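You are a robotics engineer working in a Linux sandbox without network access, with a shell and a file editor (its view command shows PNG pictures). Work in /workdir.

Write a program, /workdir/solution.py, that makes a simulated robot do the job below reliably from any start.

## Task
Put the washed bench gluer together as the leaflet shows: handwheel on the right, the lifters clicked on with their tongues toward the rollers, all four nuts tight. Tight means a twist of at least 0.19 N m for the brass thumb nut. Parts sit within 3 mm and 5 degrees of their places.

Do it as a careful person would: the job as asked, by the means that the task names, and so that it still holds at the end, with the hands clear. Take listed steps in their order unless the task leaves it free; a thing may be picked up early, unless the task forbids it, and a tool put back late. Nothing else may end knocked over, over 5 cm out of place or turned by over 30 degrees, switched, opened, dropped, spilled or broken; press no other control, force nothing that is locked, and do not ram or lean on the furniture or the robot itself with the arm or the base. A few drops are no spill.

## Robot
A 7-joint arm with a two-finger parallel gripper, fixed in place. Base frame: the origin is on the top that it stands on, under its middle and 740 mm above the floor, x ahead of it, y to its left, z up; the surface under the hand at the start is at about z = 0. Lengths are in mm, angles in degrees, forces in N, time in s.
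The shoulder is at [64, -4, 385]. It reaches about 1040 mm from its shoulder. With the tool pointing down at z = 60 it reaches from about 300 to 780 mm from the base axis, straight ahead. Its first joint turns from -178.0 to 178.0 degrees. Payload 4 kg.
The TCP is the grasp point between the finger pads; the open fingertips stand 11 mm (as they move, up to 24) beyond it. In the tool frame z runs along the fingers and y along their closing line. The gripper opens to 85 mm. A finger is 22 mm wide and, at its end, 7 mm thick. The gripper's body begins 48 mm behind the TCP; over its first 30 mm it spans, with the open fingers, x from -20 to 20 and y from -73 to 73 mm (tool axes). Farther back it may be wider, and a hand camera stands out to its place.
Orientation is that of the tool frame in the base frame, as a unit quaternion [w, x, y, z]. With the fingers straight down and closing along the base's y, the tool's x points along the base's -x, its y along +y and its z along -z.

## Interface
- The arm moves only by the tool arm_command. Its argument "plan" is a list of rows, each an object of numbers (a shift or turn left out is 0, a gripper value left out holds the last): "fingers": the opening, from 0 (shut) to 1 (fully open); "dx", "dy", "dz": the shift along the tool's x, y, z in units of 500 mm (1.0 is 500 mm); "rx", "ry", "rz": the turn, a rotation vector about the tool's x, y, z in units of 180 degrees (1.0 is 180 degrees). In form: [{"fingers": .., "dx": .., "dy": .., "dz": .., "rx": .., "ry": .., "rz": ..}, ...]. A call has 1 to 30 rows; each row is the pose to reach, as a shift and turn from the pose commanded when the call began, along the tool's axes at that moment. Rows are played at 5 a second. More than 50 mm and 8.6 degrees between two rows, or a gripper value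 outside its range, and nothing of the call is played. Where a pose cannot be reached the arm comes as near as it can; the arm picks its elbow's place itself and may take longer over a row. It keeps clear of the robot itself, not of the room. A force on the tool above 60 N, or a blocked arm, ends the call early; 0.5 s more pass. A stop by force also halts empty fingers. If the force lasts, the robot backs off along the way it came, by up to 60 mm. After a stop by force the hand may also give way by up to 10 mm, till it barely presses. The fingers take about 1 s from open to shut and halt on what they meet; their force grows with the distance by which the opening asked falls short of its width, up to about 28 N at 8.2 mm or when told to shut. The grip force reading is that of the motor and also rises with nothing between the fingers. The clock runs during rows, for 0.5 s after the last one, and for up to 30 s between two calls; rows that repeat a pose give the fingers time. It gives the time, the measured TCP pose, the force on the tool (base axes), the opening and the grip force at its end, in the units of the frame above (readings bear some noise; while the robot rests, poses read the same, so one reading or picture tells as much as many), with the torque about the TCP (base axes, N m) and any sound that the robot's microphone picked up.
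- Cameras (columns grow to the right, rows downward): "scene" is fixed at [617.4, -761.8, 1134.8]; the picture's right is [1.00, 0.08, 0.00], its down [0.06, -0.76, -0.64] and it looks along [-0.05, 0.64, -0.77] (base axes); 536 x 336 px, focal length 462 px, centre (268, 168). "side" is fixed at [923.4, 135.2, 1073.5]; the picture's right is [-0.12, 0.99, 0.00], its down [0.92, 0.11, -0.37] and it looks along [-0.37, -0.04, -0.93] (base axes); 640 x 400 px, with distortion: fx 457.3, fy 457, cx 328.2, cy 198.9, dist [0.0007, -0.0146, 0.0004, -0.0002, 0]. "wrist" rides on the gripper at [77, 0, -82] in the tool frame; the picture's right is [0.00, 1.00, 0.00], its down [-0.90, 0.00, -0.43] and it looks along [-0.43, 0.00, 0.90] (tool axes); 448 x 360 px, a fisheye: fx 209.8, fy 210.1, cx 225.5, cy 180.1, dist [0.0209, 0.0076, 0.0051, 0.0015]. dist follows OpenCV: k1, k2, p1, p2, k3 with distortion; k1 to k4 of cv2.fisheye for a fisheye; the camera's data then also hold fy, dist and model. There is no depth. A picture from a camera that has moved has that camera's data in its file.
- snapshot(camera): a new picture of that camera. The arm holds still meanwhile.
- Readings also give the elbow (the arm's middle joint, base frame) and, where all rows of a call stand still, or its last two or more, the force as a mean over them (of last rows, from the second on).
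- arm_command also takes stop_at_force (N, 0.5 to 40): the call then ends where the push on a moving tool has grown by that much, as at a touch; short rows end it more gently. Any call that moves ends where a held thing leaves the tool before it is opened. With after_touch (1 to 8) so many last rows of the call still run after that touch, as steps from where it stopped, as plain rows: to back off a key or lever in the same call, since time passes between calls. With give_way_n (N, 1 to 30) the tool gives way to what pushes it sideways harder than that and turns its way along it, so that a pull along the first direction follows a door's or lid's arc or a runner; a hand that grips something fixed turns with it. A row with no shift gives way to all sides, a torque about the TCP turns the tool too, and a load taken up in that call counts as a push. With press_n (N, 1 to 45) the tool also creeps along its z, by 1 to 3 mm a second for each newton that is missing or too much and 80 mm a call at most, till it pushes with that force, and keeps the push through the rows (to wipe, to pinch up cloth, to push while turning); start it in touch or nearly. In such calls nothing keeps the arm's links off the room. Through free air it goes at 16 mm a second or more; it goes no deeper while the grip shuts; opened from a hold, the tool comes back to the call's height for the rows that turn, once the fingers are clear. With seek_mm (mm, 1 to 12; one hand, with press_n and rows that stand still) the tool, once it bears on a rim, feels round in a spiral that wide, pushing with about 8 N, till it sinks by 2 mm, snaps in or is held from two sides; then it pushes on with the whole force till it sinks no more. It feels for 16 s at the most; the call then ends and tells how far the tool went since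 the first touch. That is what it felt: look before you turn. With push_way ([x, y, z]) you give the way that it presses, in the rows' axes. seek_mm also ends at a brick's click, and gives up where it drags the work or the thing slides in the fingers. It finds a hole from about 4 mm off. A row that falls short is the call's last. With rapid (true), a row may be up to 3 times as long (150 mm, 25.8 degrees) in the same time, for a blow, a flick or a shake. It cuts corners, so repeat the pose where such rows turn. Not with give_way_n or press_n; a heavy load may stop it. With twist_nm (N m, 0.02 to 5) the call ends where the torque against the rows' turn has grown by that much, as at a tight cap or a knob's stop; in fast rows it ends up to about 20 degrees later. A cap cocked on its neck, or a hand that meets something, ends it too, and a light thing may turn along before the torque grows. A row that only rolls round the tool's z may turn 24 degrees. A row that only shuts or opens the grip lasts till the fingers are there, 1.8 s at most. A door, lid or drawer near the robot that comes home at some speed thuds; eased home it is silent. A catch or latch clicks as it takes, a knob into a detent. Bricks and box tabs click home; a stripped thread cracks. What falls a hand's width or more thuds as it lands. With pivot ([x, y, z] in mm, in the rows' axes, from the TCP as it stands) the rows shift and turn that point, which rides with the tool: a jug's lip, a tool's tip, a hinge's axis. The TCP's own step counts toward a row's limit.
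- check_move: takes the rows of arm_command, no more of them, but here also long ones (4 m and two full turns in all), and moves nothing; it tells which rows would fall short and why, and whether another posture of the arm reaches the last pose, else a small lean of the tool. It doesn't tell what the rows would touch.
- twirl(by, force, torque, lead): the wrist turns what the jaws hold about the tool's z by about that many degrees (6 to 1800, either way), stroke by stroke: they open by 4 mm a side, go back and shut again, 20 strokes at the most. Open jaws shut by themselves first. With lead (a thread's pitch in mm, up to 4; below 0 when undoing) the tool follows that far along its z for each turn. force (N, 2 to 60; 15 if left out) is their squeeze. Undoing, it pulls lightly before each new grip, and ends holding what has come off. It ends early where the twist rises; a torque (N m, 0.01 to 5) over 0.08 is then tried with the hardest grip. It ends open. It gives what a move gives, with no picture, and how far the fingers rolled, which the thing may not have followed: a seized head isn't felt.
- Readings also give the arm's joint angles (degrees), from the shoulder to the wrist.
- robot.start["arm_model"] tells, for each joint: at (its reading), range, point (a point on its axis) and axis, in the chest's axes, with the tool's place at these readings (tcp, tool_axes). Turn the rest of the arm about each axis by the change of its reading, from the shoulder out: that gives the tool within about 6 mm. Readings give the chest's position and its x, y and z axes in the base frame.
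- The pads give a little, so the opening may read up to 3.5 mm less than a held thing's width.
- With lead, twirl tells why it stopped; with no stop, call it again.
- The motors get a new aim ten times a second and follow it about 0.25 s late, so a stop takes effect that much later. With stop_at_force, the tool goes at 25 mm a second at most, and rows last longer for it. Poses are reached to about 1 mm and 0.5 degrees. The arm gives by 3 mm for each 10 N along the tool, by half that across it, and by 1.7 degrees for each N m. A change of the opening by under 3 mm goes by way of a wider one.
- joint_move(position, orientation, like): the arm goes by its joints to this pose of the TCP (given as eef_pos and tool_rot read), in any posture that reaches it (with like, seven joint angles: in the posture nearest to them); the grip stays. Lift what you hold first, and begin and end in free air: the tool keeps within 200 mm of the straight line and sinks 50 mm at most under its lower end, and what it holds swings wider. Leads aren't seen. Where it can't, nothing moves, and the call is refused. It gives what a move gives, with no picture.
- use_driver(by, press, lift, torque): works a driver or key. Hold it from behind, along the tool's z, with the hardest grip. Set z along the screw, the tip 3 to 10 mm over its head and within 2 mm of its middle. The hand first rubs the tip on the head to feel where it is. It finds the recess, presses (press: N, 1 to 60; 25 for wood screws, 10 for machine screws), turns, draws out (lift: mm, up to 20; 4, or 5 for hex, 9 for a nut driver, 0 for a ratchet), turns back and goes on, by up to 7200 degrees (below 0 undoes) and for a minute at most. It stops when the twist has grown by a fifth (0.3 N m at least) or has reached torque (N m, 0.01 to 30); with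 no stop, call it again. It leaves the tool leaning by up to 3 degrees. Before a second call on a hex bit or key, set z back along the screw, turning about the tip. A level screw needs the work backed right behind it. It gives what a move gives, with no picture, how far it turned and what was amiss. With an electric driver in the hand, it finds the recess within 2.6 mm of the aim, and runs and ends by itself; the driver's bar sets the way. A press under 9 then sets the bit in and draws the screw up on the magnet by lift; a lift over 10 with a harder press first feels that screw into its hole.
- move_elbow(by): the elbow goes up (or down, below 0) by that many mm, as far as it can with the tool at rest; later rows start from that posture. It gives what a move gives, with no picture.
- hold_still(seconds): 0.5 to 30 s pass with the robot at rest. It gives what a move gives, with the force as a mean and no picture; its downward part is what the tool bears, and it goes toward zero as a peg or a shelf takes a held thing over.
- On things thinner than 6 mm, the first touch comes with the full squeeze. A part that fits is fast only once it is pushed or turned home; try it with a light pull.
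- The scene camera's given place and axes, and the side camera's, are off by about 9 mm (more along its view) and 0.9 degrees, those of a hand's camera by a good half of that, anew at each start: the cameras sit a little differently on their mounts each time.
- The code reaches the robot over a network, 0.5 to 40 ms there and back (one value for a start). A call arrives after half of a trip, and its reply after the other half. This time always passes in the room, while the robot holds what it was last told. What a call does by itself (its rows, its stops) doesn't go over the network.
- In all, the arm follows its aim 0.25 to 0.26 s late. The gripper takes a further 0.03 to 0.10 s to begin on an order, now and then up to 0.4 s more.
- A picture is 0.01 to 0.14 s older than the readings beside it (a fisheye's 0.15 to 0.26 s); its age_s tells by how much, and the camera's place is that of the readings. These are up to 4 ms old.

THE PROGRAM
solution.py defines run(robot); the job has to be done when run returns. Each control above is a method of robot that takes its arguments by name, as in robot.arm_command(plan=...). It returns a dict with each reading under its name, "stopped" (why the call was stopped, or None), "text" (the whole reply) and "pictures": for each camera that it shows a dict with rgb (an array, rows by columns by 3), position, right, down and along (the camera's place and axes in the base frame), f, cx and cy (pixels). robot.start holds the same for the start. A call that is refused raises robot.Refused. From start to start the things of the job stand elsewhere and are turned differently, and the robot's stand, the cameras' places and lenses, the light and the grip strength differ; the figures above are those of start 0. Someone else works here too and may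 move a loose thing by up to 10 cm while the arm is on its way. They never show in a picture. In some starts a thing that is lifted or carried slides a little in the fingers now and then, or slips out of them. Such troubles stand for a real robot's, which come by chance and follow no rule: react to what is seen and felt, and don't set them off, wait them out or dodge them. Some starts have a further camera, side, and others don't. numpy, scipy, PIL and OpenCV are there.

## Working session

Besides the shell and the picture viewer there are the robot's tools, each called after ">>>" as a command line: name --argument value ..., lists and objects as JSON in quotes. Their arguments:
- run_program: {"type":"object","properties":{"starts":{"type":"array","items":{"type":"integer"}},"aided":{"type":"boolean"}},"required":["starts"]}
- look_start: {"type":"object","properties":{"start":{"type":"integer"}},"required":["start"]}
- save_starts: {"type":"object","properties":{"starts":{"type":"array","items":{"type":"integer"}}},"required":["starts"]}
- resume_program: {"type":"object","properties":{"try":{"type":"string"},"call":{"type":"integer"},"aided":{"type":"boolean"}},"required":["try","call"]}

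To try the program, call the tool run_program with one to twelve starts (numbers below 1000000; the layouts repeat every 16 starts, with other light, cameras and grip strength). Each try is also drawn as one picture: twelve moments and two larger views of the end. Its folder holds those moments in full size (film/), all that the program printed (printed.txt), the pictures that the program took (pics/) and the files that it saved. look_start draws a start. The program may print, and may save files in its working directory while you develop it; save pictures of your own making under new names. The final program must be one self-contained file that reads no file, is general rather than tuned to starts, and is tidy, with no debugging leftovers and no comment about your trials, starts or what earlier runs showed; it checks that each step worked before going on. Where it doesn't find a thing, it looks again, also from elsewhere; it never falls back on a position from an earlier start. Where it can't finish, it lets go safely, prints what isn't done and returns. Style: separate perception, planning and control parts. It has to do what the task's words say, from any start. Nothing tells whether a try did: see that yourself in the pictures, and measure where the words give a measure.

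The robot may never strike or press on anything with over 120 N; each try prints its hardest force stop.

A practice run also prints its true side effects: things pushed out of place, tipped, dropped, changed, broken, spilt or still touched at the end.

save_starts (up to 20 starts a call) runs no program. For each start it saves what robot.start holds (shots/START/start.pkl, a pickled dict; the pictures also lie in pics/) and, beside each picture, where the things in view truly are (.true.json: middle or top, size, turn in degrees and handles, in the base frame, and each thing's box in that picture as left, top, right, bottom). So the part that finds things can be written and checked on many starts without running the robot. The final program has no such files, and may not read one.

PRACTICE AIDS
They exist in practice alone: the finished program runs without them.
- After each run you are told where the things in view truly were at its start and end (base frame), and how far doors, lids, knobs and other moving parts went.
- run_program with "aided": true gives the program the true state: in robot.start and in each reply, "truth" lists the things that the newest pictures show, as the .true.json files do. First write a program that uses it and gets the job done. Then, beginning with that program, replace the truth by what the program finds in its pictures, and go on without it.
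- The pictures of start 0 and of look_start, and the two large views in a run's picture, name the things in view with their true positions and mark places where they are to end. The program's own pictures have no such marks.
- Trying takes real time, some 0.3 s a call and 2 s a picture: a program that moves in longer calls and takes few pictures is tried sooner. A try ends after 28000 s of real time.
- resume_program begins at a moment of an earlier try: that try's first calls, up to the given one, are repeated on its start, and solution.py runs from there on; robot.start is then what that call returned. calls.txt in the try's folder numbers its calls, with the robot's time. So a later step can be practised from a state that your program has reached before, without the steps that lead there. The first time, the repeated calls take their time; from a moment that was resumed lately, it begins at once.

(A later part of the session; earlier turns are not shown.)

View /workdir/v/a.png

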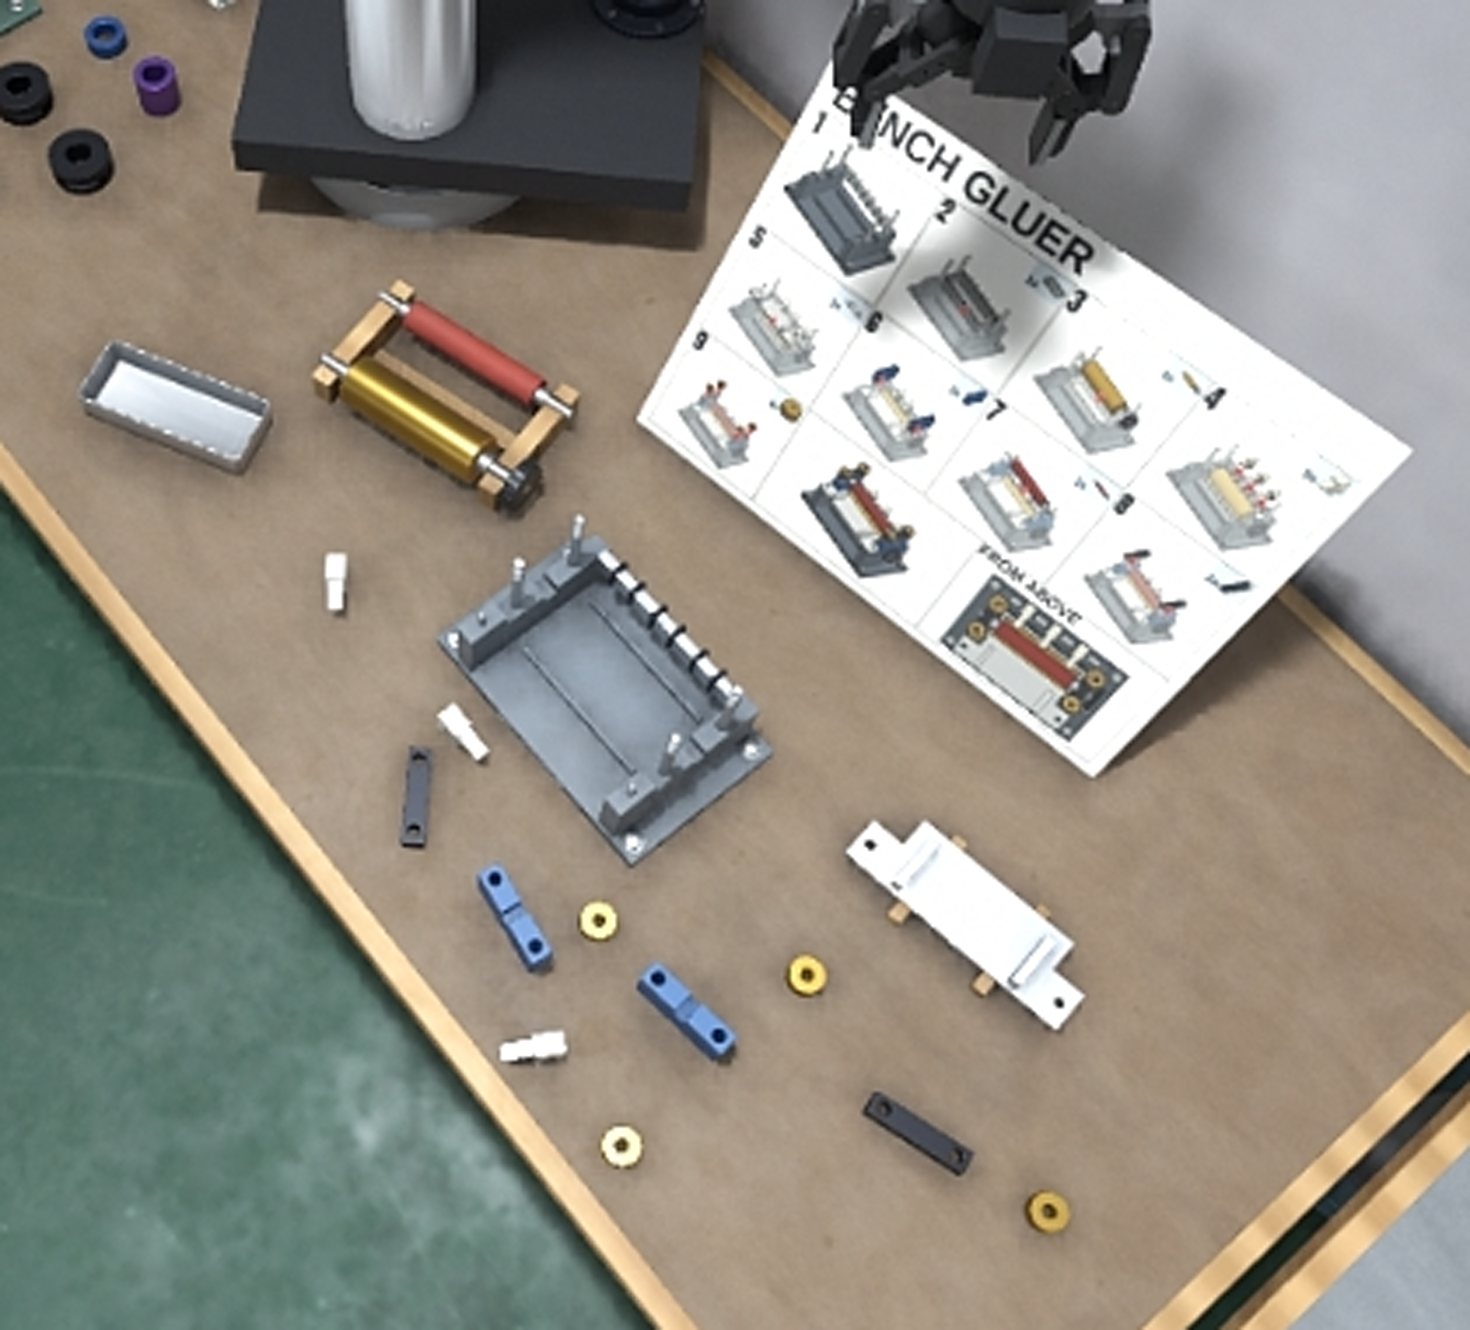

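View /workdir/v/scenes0.png

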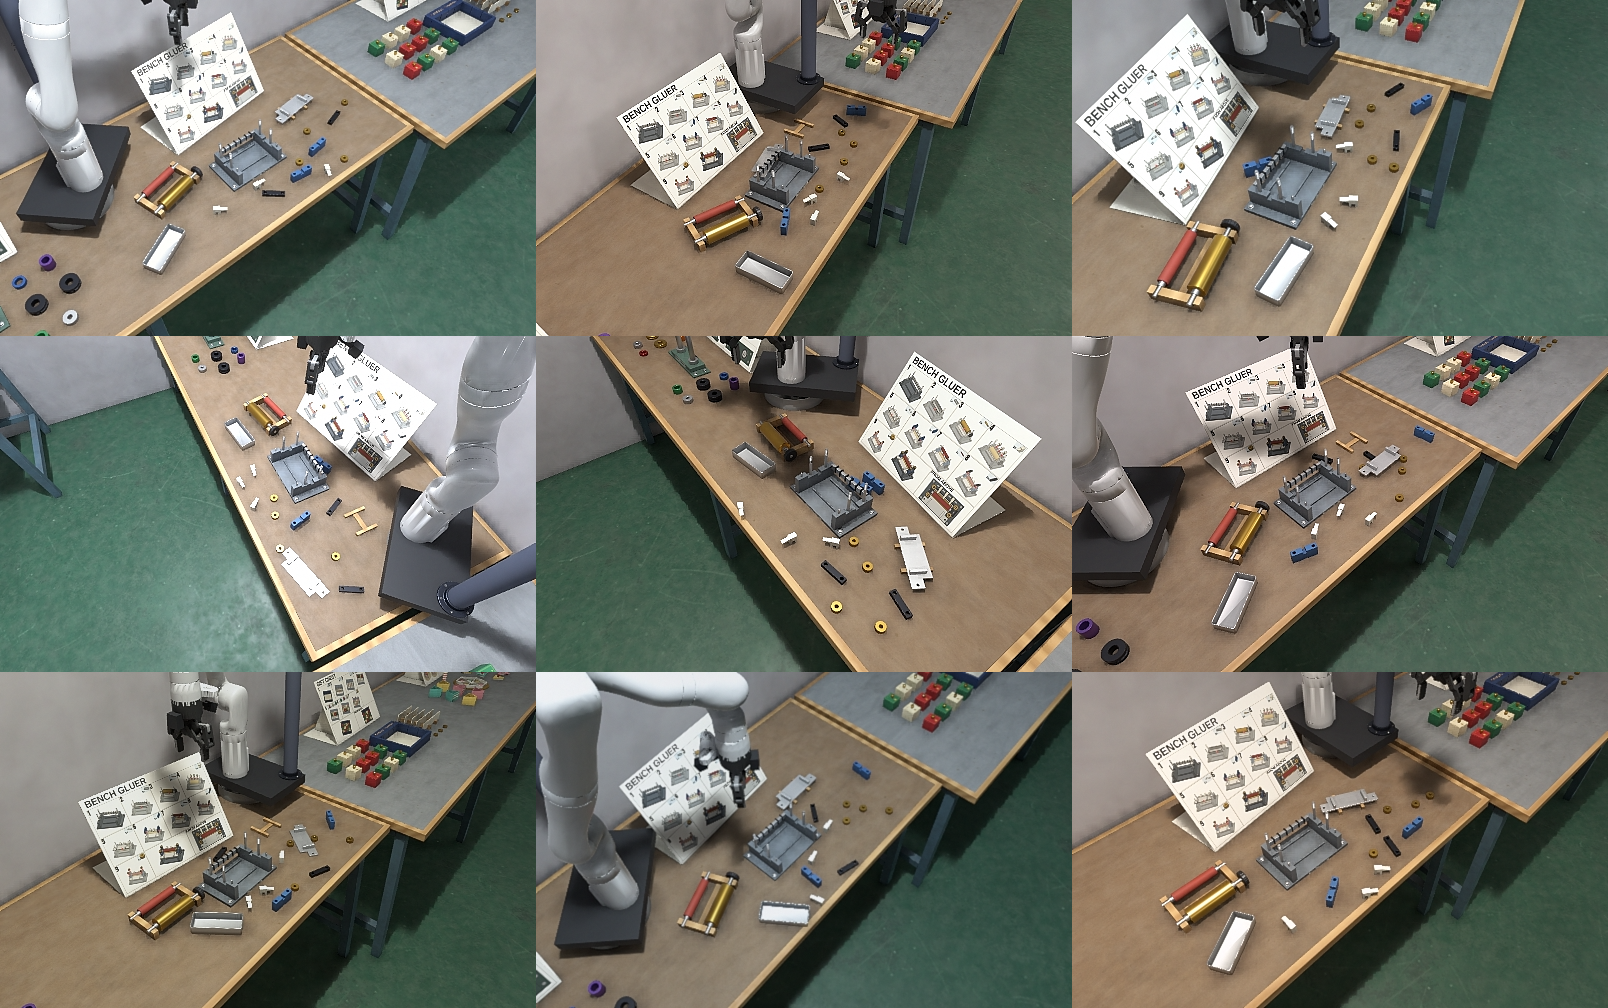

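View /workdir/v/scenes1.png

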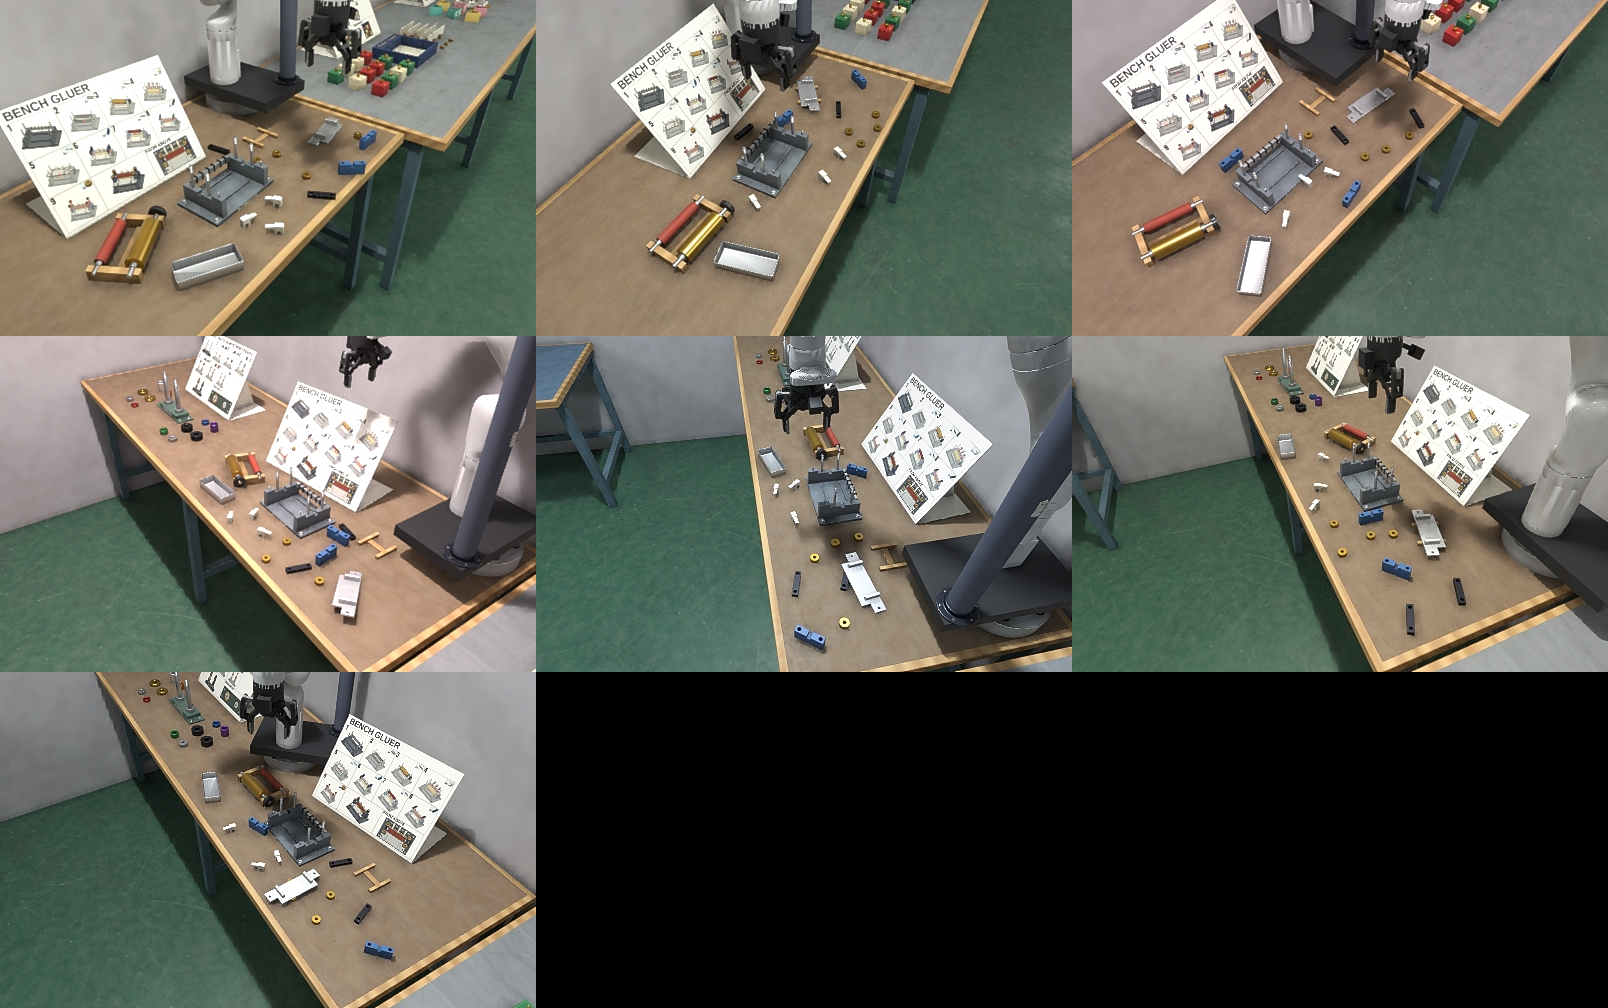

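```bash
cd /workdir; python3 -c "
import json,glob,pickle
for s in range(10,16):
    d=pickle.load(open(f'shots/{s}/start.pkl','rb'))
    print('== start',s,d['eef_pos'],d['joint angles'])
    seen={}
    for f in glob.glob(f'shots/{s}/pics/*.true.json'):
        for t in json.load(open(f))['things']:
            seen[(t['name'],tuple(t['centre']))]=t
    print('; '.join('%s %s y%d t%d'%(k[0].split()[-1],[int(x) for x in k[1]],seen[k]['yaw'],seen[k]['tilt']) for k in sorted(seen)))
"
mkdir -p dev
cat > dev/base.py <<'EOF'
import numpy as np, pickle, time, os
from scipy.spatial.transform import Rotation as Rot

def quat_to_R(q):
    return Rot.from_quat([q[1], q[2], q[3], q[0]]).as_matrix()
def R_to_quat(R):
    q = Rot.from_matrix(R).as_quat()
    return [float(q[3]), float(q[0]), float(q[1]), float(q[2])]
def unit(v):
    v = np.asarray(v, float); return v / np.linalg.norm(v)
CAM_P = np.array([77.0, 0, -82.0])
CAM_R = np.array([[0, 1, 0], [-0.9024, 0, -0.4309], [-0.4309, 0, 0.9024]]).T

def tool_for_view(target, az, el, dist, roll=0):
    """camera looks at target from azimuth az (where the camera is), elevation el"""
    a, e = np.radians([az, el])
    d = -np.array([np.cos(a) * np.cos(e), np.sin(a) * np.cos(e), np.sin(e)])
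    right = np.array([-np.sin(a), np.cos(a), 0])
    down = np.cross(d, right)
    Rc = np.array([right, down, d]).T @ Rot.from_rotvec([0, 0, np.radians(roll)]).as_matrix()
    R = Rc @ CAM_R.T
    pc = np.asarray(target, float) - d * dist
    return pc - R @ CAM_P, R

class Dev:
    def __init__(s, robot):
        s.r = robot; s.last = robot.start; s.n = 0; s.shots = []
    @property
    def p(s): return np.array(s.last['eef_pos'])
    @property
    def R(s): return quat_to_R(s.last['tool_rot'])
    def jm(s, p, R, like=None):
        kw = dict(position=[float(x) for x in p], orientation=R_to_quat(R))
        if like is not None: kw['like'] = like
        try:
            s.last = s.r.joint_move(**kw)
        except s.r.Refused as e:
            print('refused', e); return False
        return True
    def lin(s, p, R=None, step=45, astep=8, fingers=None, **kw):
        R = s.R if R is None else R
        while True:
            d = s.R.T @ (np.asarray(p, float) - s.p); w = np.degrees(Rot.from_matrix(s.R.T @ R).as_rotvec())
            n = int(max(1, np.ceil(np.linalg.norm(d) / step), np.ceil(np.linalg.norm(w) / astep)))
            rows = []
            for i in range(1, min(n, 30) + 1):
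                t = i / n
                row = dict(zip(('dx', 'dy', 'dz', 'rx', 'ry', 'rz'), [float(x) for x in np.r_[d * t / 500, w * t / 180]]))
                if fingers is not None: row['fingers'] = fingers
                rows.append(row)
            s.last = s.r.arm_command(plan=rows, **kw)
            if n <= 30 or s.last['stopped']: break
        if s.last['stopped']: print('stopped:', s.last['stopped'])
        return s.last
    def snap(s, tag='', cam='wrist'):
        r = s.r.snapshot(camera=cam)
        s.shots.append(dict(tag=tag, pic=r['pictures'][cam], **{k: v for k, v in r.items() if k != 'pictures'}))
        return r
    def save(s, name='shots.pkl'):
        pickle.dump(s.shots, open(name, 'wb'))
EOF
cat > dev/e1.py <<'EOF'
def run(robot):
    d = Dev(robot)
    print(os.getcwd(), os.listdir('.'), os.path.exists('/workdir/dev'))
    t=time.time()
    r = d.lin(d.p + [60, -60, 30])
    print(time.time()-t, r.keys(), list(r['pictures'].keys()), r['text'])
    c = np.array([316, 422, 133.]); u = np.array([np.cos(np.radians(53)), np.sin(np.radians(53)), 0]); n = np.array([u[1], -u[0], 0])
    up = unit(-n * 0.45 + np.array([0, 0, 0.89]))
    c = c + n * 29
    for tag, a, b, dist in [('all', 0, 20, 260), ('a', -130, 70, 150), ('b', 0, 70, 150), ('c', 130, 70, 150), ('d', 130, -20, 170), ('e', 0, -20, 170), ('f', -130, -20, 170)]:
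        p, R = tool_for_view(c + u * a + up * b, -37, 45, dist)
        print(tag, p.round(), R[:, 2].round(2))
        ok = d.jm(p, R) if tag == 'all' else d.lin(p, R)
        r = d.snap(tag)
        print(r['eef_pos'], r['joint angles'], r['clock'])
    print(r['text'])
    d.save()
EOF
cat dev/base.py dev/e1.py > solution.py; python3 -c "
exec(open('solution.py').read())
c = np.array([316, 422, 133.]); u = np.array([np.cos(np.radians(53)), np.sin(np.radians(53)), 0]); n = np.array([u[1], -u[0], 0])
up = unit(-n * 0.45 + np.array([0, 0, 0.89]))
c = c + n * 29
for tag, a, b, dist in [('all', 0, 20, 260), ('a', -130, 70, 150), ('d', 130, -20, 170)]:
    for roll in (0,180):
        p, R = tool_for_view(c + u * a + up * b, -37, 45, dist,roll)
        print(p.round(), R[:,2].round(2), (p-c)@np.cross(u,up))
"
```

```text
== start 10 [436.1, 329.0, 297.7] [35.2, 31.6, -9.3, 84.7, 5.4, 64.2, 134.5]
strap [136, 390, 6] y116 t0; strap [354, 180, 6] y80 t0; block [-25, 393, 17] y144 t0; block [267, 266, 17] y-106 t0; roller [704, 295, 25] y85 t90; nut [105, 502, 6] y-61 t0; nut [160, 528, 6] y-176 t0; nut [213, 458, 6] y-110 t0; nut [244, 509, 6] y-60 t0; table [116, 271, 22] y-146 t0; trough [710, 419, 14] y-77 t0; leaflet [364, 44, 133] y-178 t0; roller [704, 222, 24] y86 t90; lifter [315, 474, 12] y156 t0; lifter [412, 472, 12] y153 t0; lifter [565, 350, 12] y151 t0
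== start 11 [135.9, 415.0, 290.1] [74.3, 22.7, -7.0, 101.1, 3.3, 56.4, 97.4]
strap [12, 439, 6] y152 t0; strap [210, 310, 6] y168 t0; block [338, 465, 17] y-79 t0; block [475, 151, 17] y-89 t0; roller [710, 239, 25] y72 t90; nut [78, 460, 6] y104 t0; nut [160, 440, 6] y-53 t0; nut [219, 412, 6] y167 t0; nut [269, 242, 6] y82 t0; table [59, 292, 10] y173 t0; rest [160, 175, 6] y-180 t0; trough [633, 419, 14] y-144 t0; roller [694, 168, 24] y72 t90; lifter [323, 382, 12] y-157 t0; lifter [386, 343, 12] y1 t0; lifter [501, 388, 12] y125 t0
== start 12 [442.1, 83.7, 368.2] [-28.0, 22.1, -55.4, 96.8, 19.1, 71.2, 148.2]
strap [209, 464, 6] y161 t0; strap [253, 254, 6] y81 t0; block [201, 377, 17] y-172 t0; block [244, 298, 17] y101 t0; roller [719, 360, 25] y70 t90; nut [141, 448, 6] y-166 t0; nut [288, 515, 6] y-70 t0; nut [315, 426, 6] y-52 t0; table [70, 418, 21] y-50 t8; trough [651, 467, 14] y-176 t0; leaflet [534, 99, 133] y-172 t0; roller [700, 290, 24] y70 t90; lifter [377, 461, 12] y-56 t0; lifter [473, 435, 12] y30 t0; lifter [500, 504, 12] y53 t0
== start 13 [343.4, 421.4, 325.4] [54.5, 30.7, -2.3, 80.3, 1.3, 69.1, 123.0]
strap [115, 359, 6] y65 t0; strap [123, 487, 6] y72 t0; block [-26, 484, 17] y143 t0; block [514, 207, 17] y-36 t0; roller [705, 314, 25] y94 t90; nut [-4, 396, 6] y-43 t0; nut [191, 425, 6] y152 t0; nut [232, 357, 6] y74 t0; nut [239, 285, 6] y-20 t0; table [94, 325, 18] y9 t7; rest [160, 225, 6] y-180 t0; trough [619, 486, 14] y15 t0; roller [715, 243, 24] y94 t90; lifter [337, 453, 12] y-80 t0; lifter [472, 492, 12] y-108 t0; lifter [484, 430, 12] y-147 t0
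== start 14 [354.6, -303.0, 344.1] [-43.3, 18.8, 3.7, 95.5, -1.3, 65.7, -132.8]
strap [302, 35, 6] y154 t0; strap [444, 53, 6] y-29 t0; block [383, -266, 17] y-94 t0; block [409, -73, 17] y-139 t0; roller [291, -685, 25] y21 t90; nut [353, -189, 6] y-110 t0; nut [412, -208, 6] y143 t0; nut [486, -291, 6] y-159 t0; nut [507, -181, 6] y16 t0; table [263, -155, 22] y72 t0; rest [264, -155, 6] y72 t0; trough [499, -739, 14] y80 t0; roller [226, -717, 24] y21 t90; lifter [397, -615, 12] y-145 t0; lifter [465, -459, 12] y-115 t0; lifter [516, -377, 12] y130 t0
== start 15 [448.4, 27.3, 393.7] [129.1, -44.2, 81.0, 96.6, 43.6, 91.4, 129.8]
strap [506, 267, 6] y27 t0; strap [675, 353, 6] y-113 t0; block [429, -15, 17] y154 t0; block [786, 404, 17] y177 t0; roller [250, -76, 25] y-43 t90; nut [619, 138, 6] y45 t0; nut [636, 256, 6] y141 t0; nut [728, 232, 6] y-122 t0; table [641, 154, 22] y-43 t0; trough [277, -230, 14] y-155 t0; roller [193, -31, 24] y-43 t90; lifter [456, -104, 12] y34 t0; lifter [539, 78, 12] y122 t0; lifter [587, 29, 12] y1 t0
[438. 330. 235.] [-0.75  0.57 -0.33] 155.85083796217958
[399. 359. 283.] [-0.27  0.2  -0.94] 134.54263268692748
[279. 287. 202.] [-0.75  0.57 -0.33] 51.34073917723249
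[241. 316. 250.] [-0.27  0.2  -0.94] 30.03253390198035
[479. 462. 135.] [-0.75  0.57 -0.33] 70.34257531995013
[441. 491. 184.] [-0.27  0.2  -0.94] 49.034370044697994
```

```bash
cd /workdir; sed -i 's/-37, 45, dist)/-37, 38, dist, 180)/; s/, 150)/, 165)/g' dev/e1.py; cat dev/base.py dev/e1.py > solution.py
```

```text
(no output)
```

>>> run_program --starts '[0]' --aided true

```text
start 0: the program crashed; ended at 12 s after 3 calls; force stops 0; side effects: none; picture: runs/003_start0/film.png
truly, at the start (base frame, mm): glue trough middle [304.0, -152.0, 14.0], turned 72.0 degrees; brass glue roller middle [301.0, 37.0, 25.0], turned -30.0 degrees; rubber feed roller middle [236.0, 68.0, 24.0], turned -30.0 degrees; blue bearing block middle [668.0, 143.0, 17.0], turned -53.0 degrees; black top strap middle [775.0, 414.0, 6.0], turned 153.0 degrees; blue bearing block middle [717.0, 260.0, 17.0], turned -38.0 degrees; black top strap middle [588.0, 67.0, 6.0], turned 93.0 degrees; feed table middle [626.0, 447.0, 22.0], turned 53.0 degrees; brass thumb nut middle [661.0, 200.0, 6.0], turned 121.0 degrees; brass thumb nut middle [682.0, 339.0, 6.0], turned 6.0 degrees; brass thumb nut middle [805.0, 226.0, 6.0], turned 138.0 degrees; brass thumb nut middle [814.0, 496.0, 6.0], turned 102.0 degrees; white sheet lifter middle [437.0, -10.0, 12.0], turned 97.0 degrees; white sheet lifter middle [542.0, 95.0, 12.0], turned 135.0 degrees; white sheet lifter middle [752.0, 164.0, 12.0], turned 17.0 degrees; leaflet middle [316.0, 422.0, 133.0], turned 53.0 degrees
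truly, at the end (base frame, mm): glue trough middle [304.0, -152.0, 14.0], turned 72.0 degrees; brass glue roller middle [301.0, 37.0, 25.0], turned -30.0 degrees; rubber feed roller middle [236.0, 68.0, 24.0], turned -30.0 degrees; blue bearing block middle [668.0, 143.0, 17.0], turned -53.0 degrees; black top strap middle [775.0, 414.0, 6.0], turned 153.0 degrees; blue bearing block middle [717.0, 260.0, 17.0], turned -38.0 degrees; black top strap middle [588.0, 67.0, 6.0], turned 93.0 degrees; feed table middle [626.0, 447.0, 22.0], turned 53.0 degrees; brass thumb nut middle [661.0, 200.0, 6.0], turned 121.0 degrees; brass thumb nut middle [682.0, 339.0, 6.0], turned 6.0 degrees; brass thumb nut middle [805.0, 226.0, 6.0], turned 138.0 degrees; brass thumb nut middle [814.0, 496.0, 6.0], turned 102.0 degrees; white sheet lifter middle [437.0, -10.0, 12.0], turned 97.0 degrees; white sheet lifter middle [542.0, 95.0, 12.0], turned 135.0 degrees; white sheet lifter middle [752.0, 164.0, 12.0], turned 17.0 degrees; leaflet middle [316.0, 422.0, 133.0], turned 53.0 degrees
/workdir/runs/003_start0 ['.link', 'solution.py', 'printed.txt', 'pics'] True
1.2491729259490967 dict_keys(['stopped', 'text', 'clock', 'eef_pos', 'tool_rot', 'force', 'wrist_torque', 'gripper_width', 'grip_force', 'joint angles', 'elbow', "joints allow a turn about the tool's z of", 'chest position', 'chest axes', 'truth', 'pictures']) [] clock: 1.7
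eef_pos: [364.0, 268.4, 411.8]
tool_rot: [0.0, 0.0, 1.0, 0.0]
force: [-0.5, 0.5, -0.7]
wrist_torque: [-0.01, 0.0, -0.01]
gripper_width: 84.9
grip_force: 0.1
joint angles: [38.7, 13.8, -3.3, 89.5, 0.8, 76.7, 137.9]
elbow: [142.0, 56.2, 792.9]
joints allow a turn about the tool's z of: [360.0, -40.0]
chest position: [0.0, -0.1, 384.7]
chest axes: [[1.0, 0.0, 0.0], [0.0, 1.0, 0.0], [0.0, 0.0, 1.0]]
all [411. 350. 272.] [-0.36  0.27 -0.9 ]
Traceback (most recent call last):
  File "solution.py", line 75, in run
    print(r['eef_pos'], r['joint angles'], r['clock'])
          ~^^^^^^^^^^^
KeyError: 'eef_pos'
```

```bash
cd /workdir; python3 - <<'EOF'
s=open('dev/base.py').read()
s=s.replace("**{k: v for k, v in r.items() if k != 'pictures'}))","truth=r.get('truth'), **{k: v for k, v in s.last.items() if k not in ('pictures','truth')}))")
open('dev/base.py','w').write(s)
s=open('dev/e1.py').read()
s=s.replace("print(r['eef_pos'], r['joint angles'], r['clock'])","print(d.last['eef_pos'], d.last['joint angles'], d.last['clock'])")
s=s.replace("    print(r['text'])\n","    print(r['text'], r.keys(), r['pictures']['wrist'].keys())\n")
s=s.replace("    print(time.time()-t, r.keys(), list(r['pictures'].keys()), r['text'])\n","")
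open('dev/e1.py','w').write(s)
EOF
cat dev/base.py dev/e1.py > solution.py
```

```text
(no output)
```

>>> run_program --starts '[0]' --aided true

```text
start 0: the program ran to its end; ended at 22 s after 15 calls; force stops 0; side effects: none; picture: runs/004_start0/film.png
truly, at the start (base frame, mm): glue trough middle [304.0, -152.0, 14.0], turned 72.0 degrees; brass glue roller middle [301.0, 37.0, 25.0], turned -30.0 degrees; rubber feed roller middle [236.0, 68.0, 24.0], turned -30.0 degrees; blue bearing block middle [668.0, 143.0, 17.0], turned -53.0 degrees; black top strap middle [775.0, 414.0, 6.0], turned 153.0 degrees; blue bearing block middle [717.0, 260.0, 17.0], turned -38.0 degrees; black top strap middle [588.0, 67.0, 6.0], turned 93.0 degrees; feed table middle [626.0, 447.0, 22.0], turned 53.0 degrees; brass thumb nut middle [661.0, 200.0, 6.0], turned 121.0 degrees; brass thumb nut middle [682.0, 339.0, 6.0], turned 6.0 degrees; brass thumb nut middle [805.0, 226.0, 6.0], turned 138.0 degrees; brass thumb nut middle [814.0, 496.0, 6.0], turned 102.0 degrees; white sheet lifter middle [437.0, -10.0, 12.0], turned 97.0 degrees; white sheet lifter middle [542.0, 95.0, 12.0], turned 135.0 degrees; white sheet lifter middle [752.0, 164.0, 12.0], turned 17.0 degrees; leaflet middle [316.0, 422.0, 133.0], turned 53.0 degrees
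truly, at the end (base frame, mm): glue trough middle [304.0, -152.0, 14.0], turned 72.0 degrees; brass glue roller middle [301.0, 37.0, 25.0], turned -30.0 degrees; rubber feed roller middle [236.0, 68.0, 24.0], turned -30.0 degrees; blue bearing block middle [668.0, 143.0, 17.0], turned -53.0 degrees; black top strap middle [775.0, 414.0, 6.0], turned 153.0 degrees; blue bearing block middle [717.0, 260.0, 17.0], turned -38.0 degrees; black top strap middle [588.0, 67.0, 6.0], turned 93.0 degrees; feed table middle [626.0, 447.0, 22.0], turned 53.0 degrees; brass thumb nut middle [661.0, 200.0, 6.0], turned 121.0 degrees; brass thumb nut middle [682.0, 339.0, 6.0], turned 6.0 degrees; brass thumb nut middle [805.0, 226.0, 6.0], turned 138.0 degrees; brass thumb nut middle [814.0, 496.0, 6.0], turned 102.0 degrees; white sheet lifter middle [437.0, -10.0, 12.0], turned 97.0 degrees; white sheet lifter middle [542.0, 95.0, 12.0], turned 135.0 degrees; white sheet lifter middle [752.0, 164.0, 12.0], turned 17.0 degrees; leaflet middle [316.0, 422.0, 133.0], turned 53.0 degrees
/workdir/runs/004_start0 ['.link', 'solution.py', 'printed.txt', 'pics'] True
all [411. 350. 272.] [-0.36  0.27 -0.9 ]
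[411.4, 351.4, 272.1] [44.8, 40.3, 25.5, 83.0, -39.7, 78.5, -44.9] 11.7
a [255. 305. 258.] [-0.36  0.27 -0.9 ]
[255.5, 302.9, 259.8] [53.1, 24.1, 23.3, 115.5, -39.6, 60.2, -42.0] 13.8
b [334. 409. 258.] [-0.36  0.27 -0.9 ]
[333.1, 409.5, 261.3] [54.3, 37.3, 22.8, 90.7, -41.9, 69.7, -51.7] 15.8
c [412. 513. 258.] [-0.36  0.27 -0.9 ]
[413.3, 513.9, 255.7] [51.6, 54.1, 21.3, 56.3, -42.6, 83.0, -64.5] 16.9
d [447. 486. 181.] [-0.36  0.27 -0.9 ]
[444.4, 487.4, 181.6] [48.0, 59.4, 21.1, 59.7, -44.8, 77.2, -56.7] 18.7
e [369. 382. 181.] [-0.36  0.27 -0.9 ]
[370.6, 380.3, 174.3] [47.1, 46.4, 19.6, 91.6, -44.1, 63.4, -41.3] 20.6
f [291. 278. 181.] [-0.36  0.27 -0.9 ]
[289.2, 276.0, 180.9] [43.8, 35.0, 20.5, 117.6, -46.4, 52.9, -26.4] 21.8
taken dict_keys(['stopped', 'text', 'taken', 'truth', 'pictures']) dict_keys(['position', 'right', 'down', 'along', 'f', 'cx', 'cy', 'fy', 'dist', 'model', 'age_s', 'rgb'])
```

```bash
cd /workdir; ls runs/004_start0 runs/004_start0/pics; cat runs/004_start0/calls.txt | head -5 | cut -c1-300; cat > dev/vw.py <<'EOF'
import pickle, cv2, numpy as np, sys
def rays(pic, uv):
    uv=np.asarray(uv,float).reshape(-1,2)
    x=(uv[:,0]-pic['cx'])/pic['f']; y=(uv[:,1]-pic['cy'])/pic.get('fy',pic['f'])
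    if pic.get('model')=='fisheye':
        k=pic['dist']; td=np.hypot(x,y)+1e-12; t=td.copy()
        for _ in range(10): t=td/(1+k[0]*t**2+k[1]*t**4+k[2]*t**6+k[3]*t**8)
        d=np.c_[x/td*np.sin(t),y/td*np.sin(t),np.cos(t)]
    else:
        d=np.c_[x,y,np.ones_like(x)]
    return d@np.array([pic['right'],pic['down'],pic['along']])
def proj(pic,P):
    Q=(np.asarray(P,float)-pic['position'])@np.array([pic['right'],pic['down'],pic['along']]).T
    if pic.get('model')=='fisheye':
        k=pic['dist']; r=np.hypot(Q[...,0],Q[...,1])+1e-12; t=np.arctan2(r,Q[...,2])
        s=t*(1+k[0]*t**2+k[1]*t**4+k[2]*t**6+k[3]*t**8)/r
    else: s=1/Q[...,2]
    return np.stack([Q[...,0]*s*pic['f']+pic['cx'],Q[...,1]*s*pic.get('fy',pic['f'])+pic['cy']],-1)
def warp(pic,o,u,v,w,h,res):
    a,b=np.meshgrid((np.arange(int(w*res))+.5)/res-w/2,(np.arange(int(h*res))+.5)/res-h/2)
    P=np.asarray(o)+a[...,None]*np.asarray(u)+b[...,None]*np.asarray(v)
    m=proj(pic,P).astype(np.float32)
    return cv2.remap(pic['rgb'],m[...,0],m[...,1],cv2.INTER_CUBIC)
def save(n,im): cv2.imwrite('/workdir/v/'+n+'.png',np.ascontiguousarray(im[...,::-1]))
def grid(ims,c):
    ims=list(ims); 
    while len(ims)%c: ims.append(ims[0]*0)
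    return np.vstack([np.hstack(ims[i:i+c]) for i in range(0,len(ims),c)])
EOF
python3 -c "
import sys; sys.path.insert(0,'dev')
from vw import *
S=pickle.load(open('runs/004_start0/shots.pkl','rb'))
save('a',grid([cv2.resize(s['pic']['rgb'][::-1,::-1],None,fx=1.7,fy=1.7,interpolation=cv2.INTER_CUBIC) for s in S[:4]],2))
"
```

```text
runs/004_start0:
calls.txt
film
film.png
pics
printed.txt
shots.pkl
solution.py

runs/004_start0/pics:
000_scene.json
000_scene.png
000_side.json
000_side.png
000_wrist.json
000_wrist.png
004_wrist.json
004_wrist.png
006_wrist.json
006_wrist.png
008_wrist.json
008_wrist.png
011_wrist.json
011_wrist.png
013_wrist.json
013_wrist.png
015_wrist.json
015_wrist.png
017_wrist.json
017_wrist.png
1 1.7 s arm_command
2 11.7 s joint_move
3 11.7 s snapshot
4 13.8 s arm_command
5 13.8 s snapshot
```

View /workdir/v/a.png

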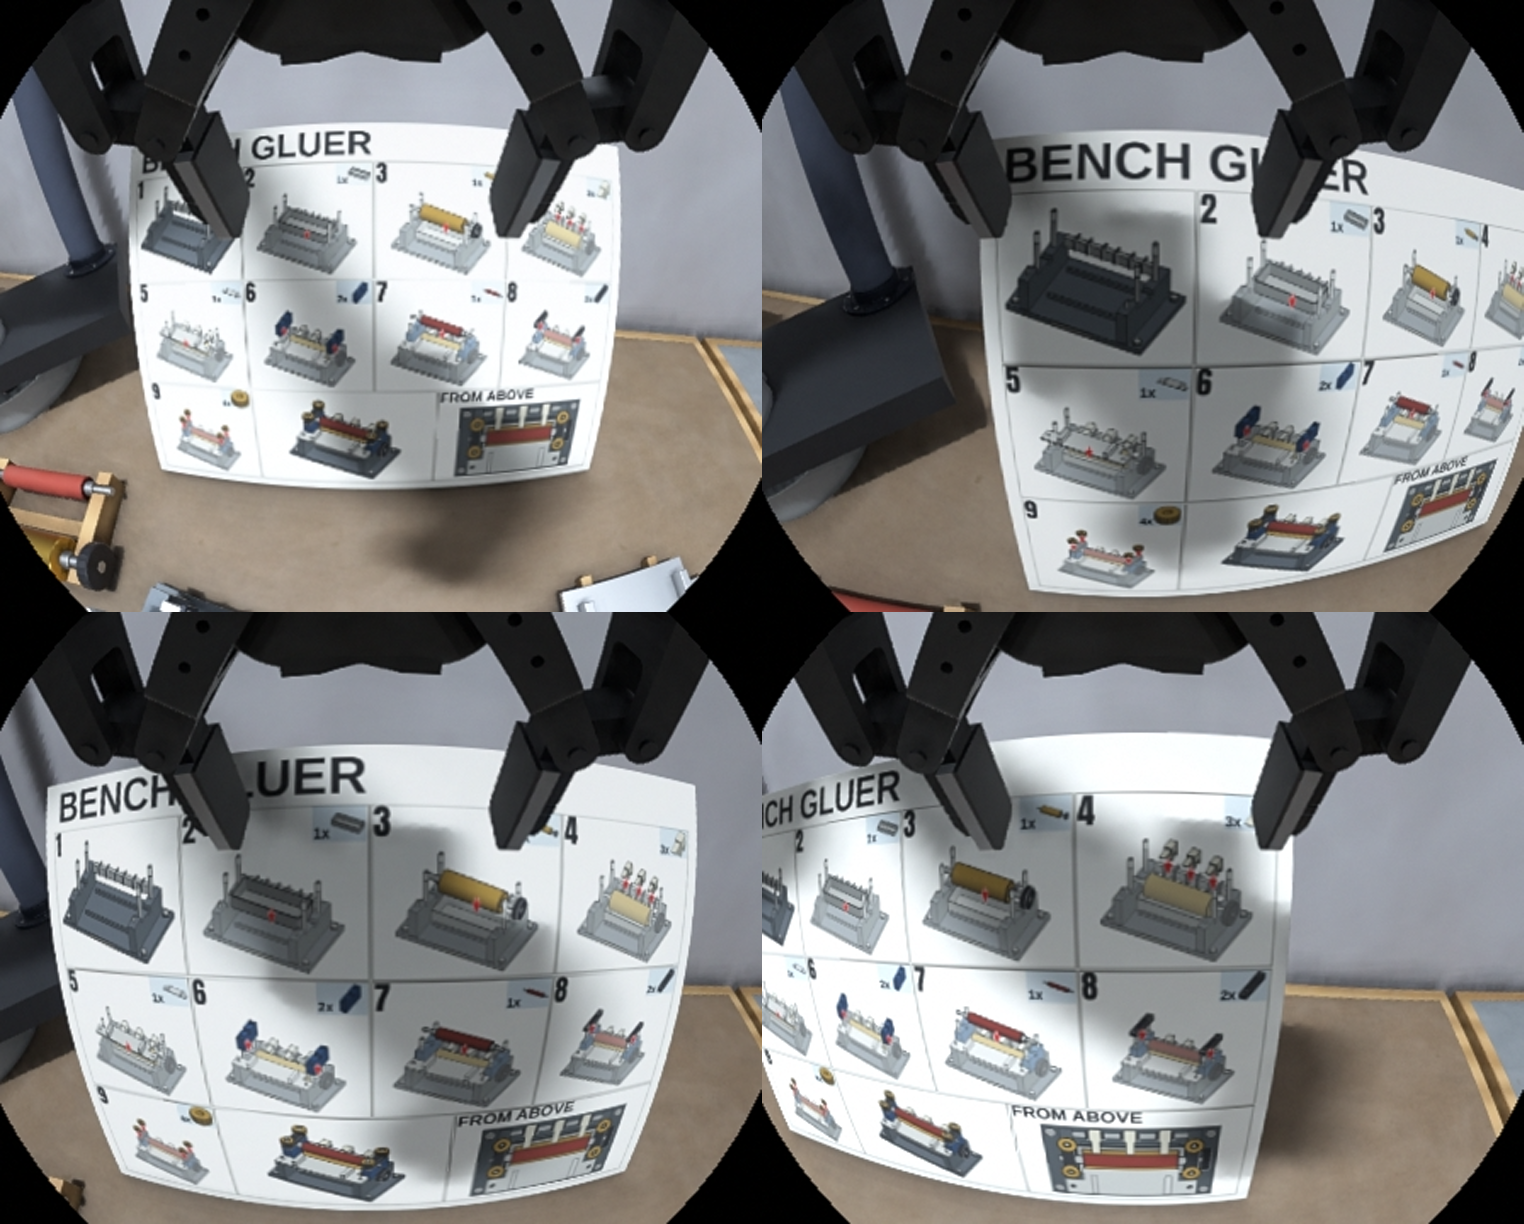

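```bash
cd /workdir; python3 -c "
import sys; sys.path.insert(0,'dev')
from vw import *
S=pickle.load(open('runs/004_start0/shots.pkl','rb'))
c = np.array([316, 422, 133.]); u = np.array([np.cos(np.radians(53)), np.sin(np.radians(53)), 0]); n = np.array([u[1], -u[0], 0])
up=-n*.45+np.array([0,0,.893]); c=c+n*29
ims=[warp(S[4]['pic'],c+u*115-up*105,u,-up,160,100,4.5),warp(S[5]['pic'],c-u*20-up*105,u,-up,160,100,4.5),warp(S[6]['pic'],c-u*125-up*20,u,-up,160,100,4.5),warp(S[3]['pic'],c+u*125+up*70,u,-up,160,100,4.5)]
save('a',grid(ims,2))
"
cat > dev/e2.py <<'EOF'
def run(robot):
    d = Dev(robot)
    def look(tag, tgt, az, el, dist, roll=180):
        p, R = tool_for_view(tgt, az, el, dist, roll)
        ang = np.degrees(Rot.from_matrix(d.R.T @ R).magnitude())
        if ang > 50 or np.linalg.norm((p - d.p)[:2]) > 120:
            d.lin([d.p[0], d.p[1], max(d.p[2], 230)])
            if not d.jm([p[0], p[1], max(p[2], 230)], R): return
        d.lin(p, R); d.last = robot.hold_still(seconds=1.0)
        d.snap(tag)
        print(tag, (d.p - p).round(1), d.last['joint angles'])
    d.lin(d.p + [150, -130, 0])
    F = np.array([527, 208, 30.])
    for az in (-37, 53, 143, 233):
        look(f'F{az}top', F, az, 80, 250)
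        look(f'F{az}', F, az, 64.5, 235)
    d.save()
EOF
cat dev/base.py dev/e2.py > solution.py
python3 -c "
import sys; sys.path.insert(0,'dev')
from vw import *
d=pickle.load(open('shots/0/start.pkl','rb')); p=d['pictures']['side']
for uv in [(440,640),(632,862),(770,752),(598,540)]:
    r=rays(p,[uv[0]/3.5+200,uv[1]/3.5])[0]; print(p['position']+r*(5-p['position'][2])/r[2])
"
```

```text
[459.37168459  72.82215974   5.        ]
[609.43866729 224.68726941   5.        ]
[517.31747825 315.46530221   5.        ]
[364.25300821 180.08542393   5.        ]
```

View /workdir/v/a.png

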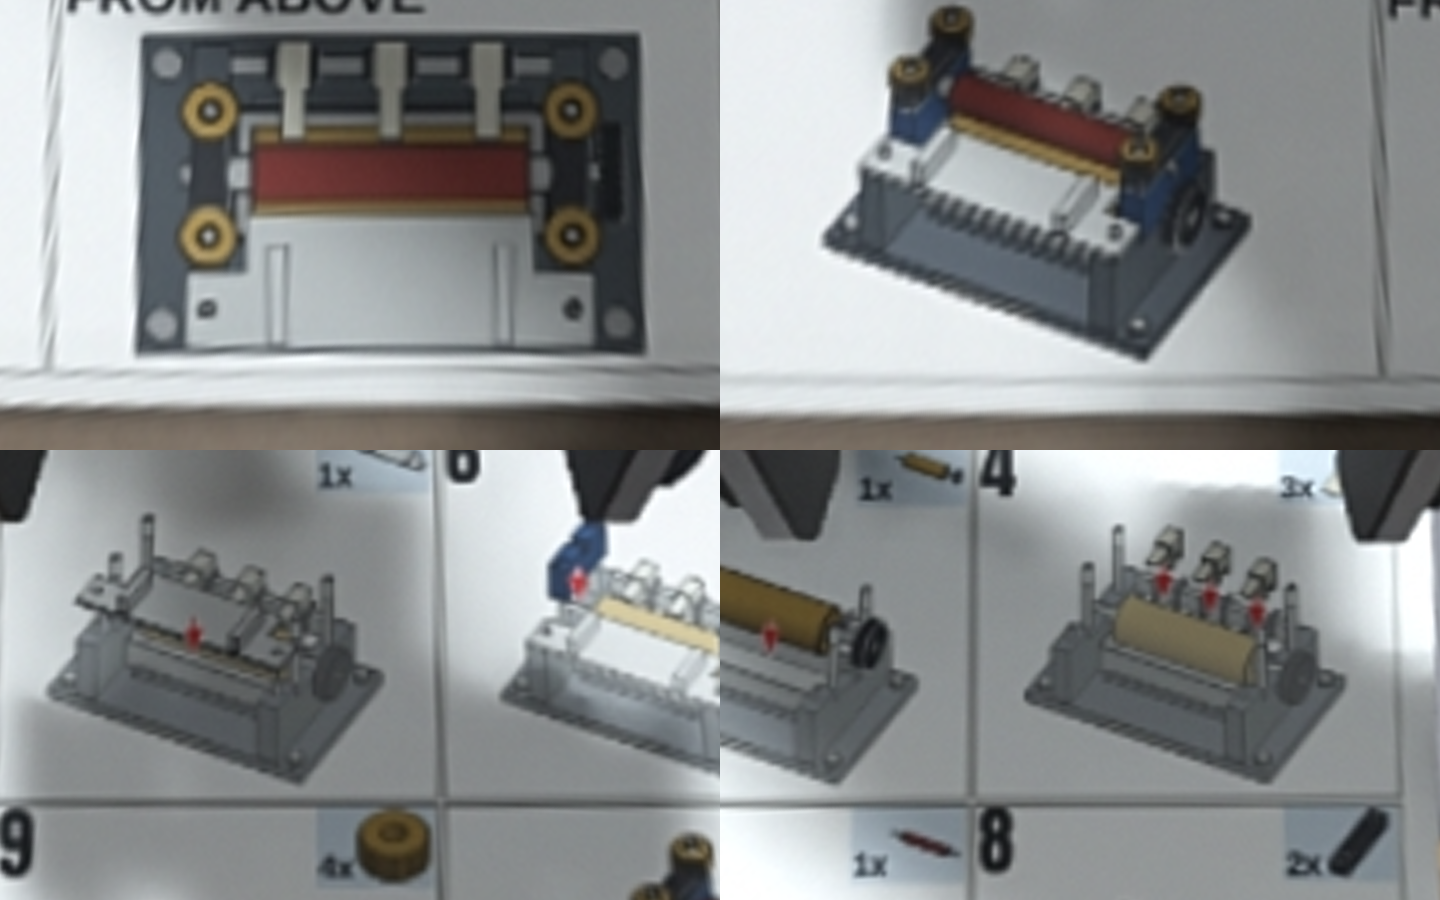

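```bash
cd /workdir; cat > dev/e2.py <<'EOF'
def run(robot):
    d = Dev(robot)
    def look(tag, tgt, az, el, dist, roll=180):
        p, R = tool_for_view(tgt, az, el, dist, roll)
        ang = np.degrees(Rot.from_matrix(d.R.T @ R).magnitude())
        if ang > 50 or np.linalg.norm((p - d.p)[:2]) > 60:
            d.lin([d.p[0], d.p[1], max(d.p[2], 200)])
            if ang > 50:
                if not d.jm([p[0], p[1], max(p[2], 200)], R): return
            else: d.lin([p[0], p[1], max(p[2], 200)], R)
        d.lin(p, R); d.last = robot.hold_still(seconds=1.0)
        d.snap(tag)
        print(tag, p.round(), (d.p - p).round(1), d.last['joint angles'])
    d.lin(d.p + [170, -150, 0])
    F = np.array([488, 195, 30.])
    u = np.array([.707, .707, 0]); n = np.array([.707, -.707, 0])
    for az in (-45, 45, 135, 225):
        look(f'F{az}top', F, az, 80, 215)
        look(f'F{az}', F, az, 64.5, 215)
    look('Fl', F - u * 70 + [0, 0, 20], 45, 45, 190)
    look('Fr', F + u * 70 + [0, 0, 20], 225, 45, 190)
    look('Fb', F - n * 50 + [0, 0, 20], -45, 50, 170)
    look('Fb2', F - n * 50 + [0, 0, 20], -45, 75, 140)
    for tag, c, yaw in [('lifter', [437, -10, 12], 97), ('block', [668, 143, 17], -53), ('table', [626, 447, 22], 53), ('trough', [304, -152, 14], 72), ('rollers', [290, 45, 25], 60), ('strap', [588, 67, 6], 93), ('nut', [682, 339, 6], 6)]:
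        big = tag in ('table', 'trough', 'rollers')
        for k, (az, el) in enumerate([(0, 45), (0, 80), (90, 45), (180, 45), (270, 50)]):
            if tag in ('strap', 'nut') and k > 2: continue
            if tag in ('table',) and k == 2: el = 60
            look(f'{tag}{k}', c, yaw + az, el, 185 if big else 145)
    d.save()
EOF
cat dev/base.py dev/e2.py > solution.py
```

```text
(no output)
```

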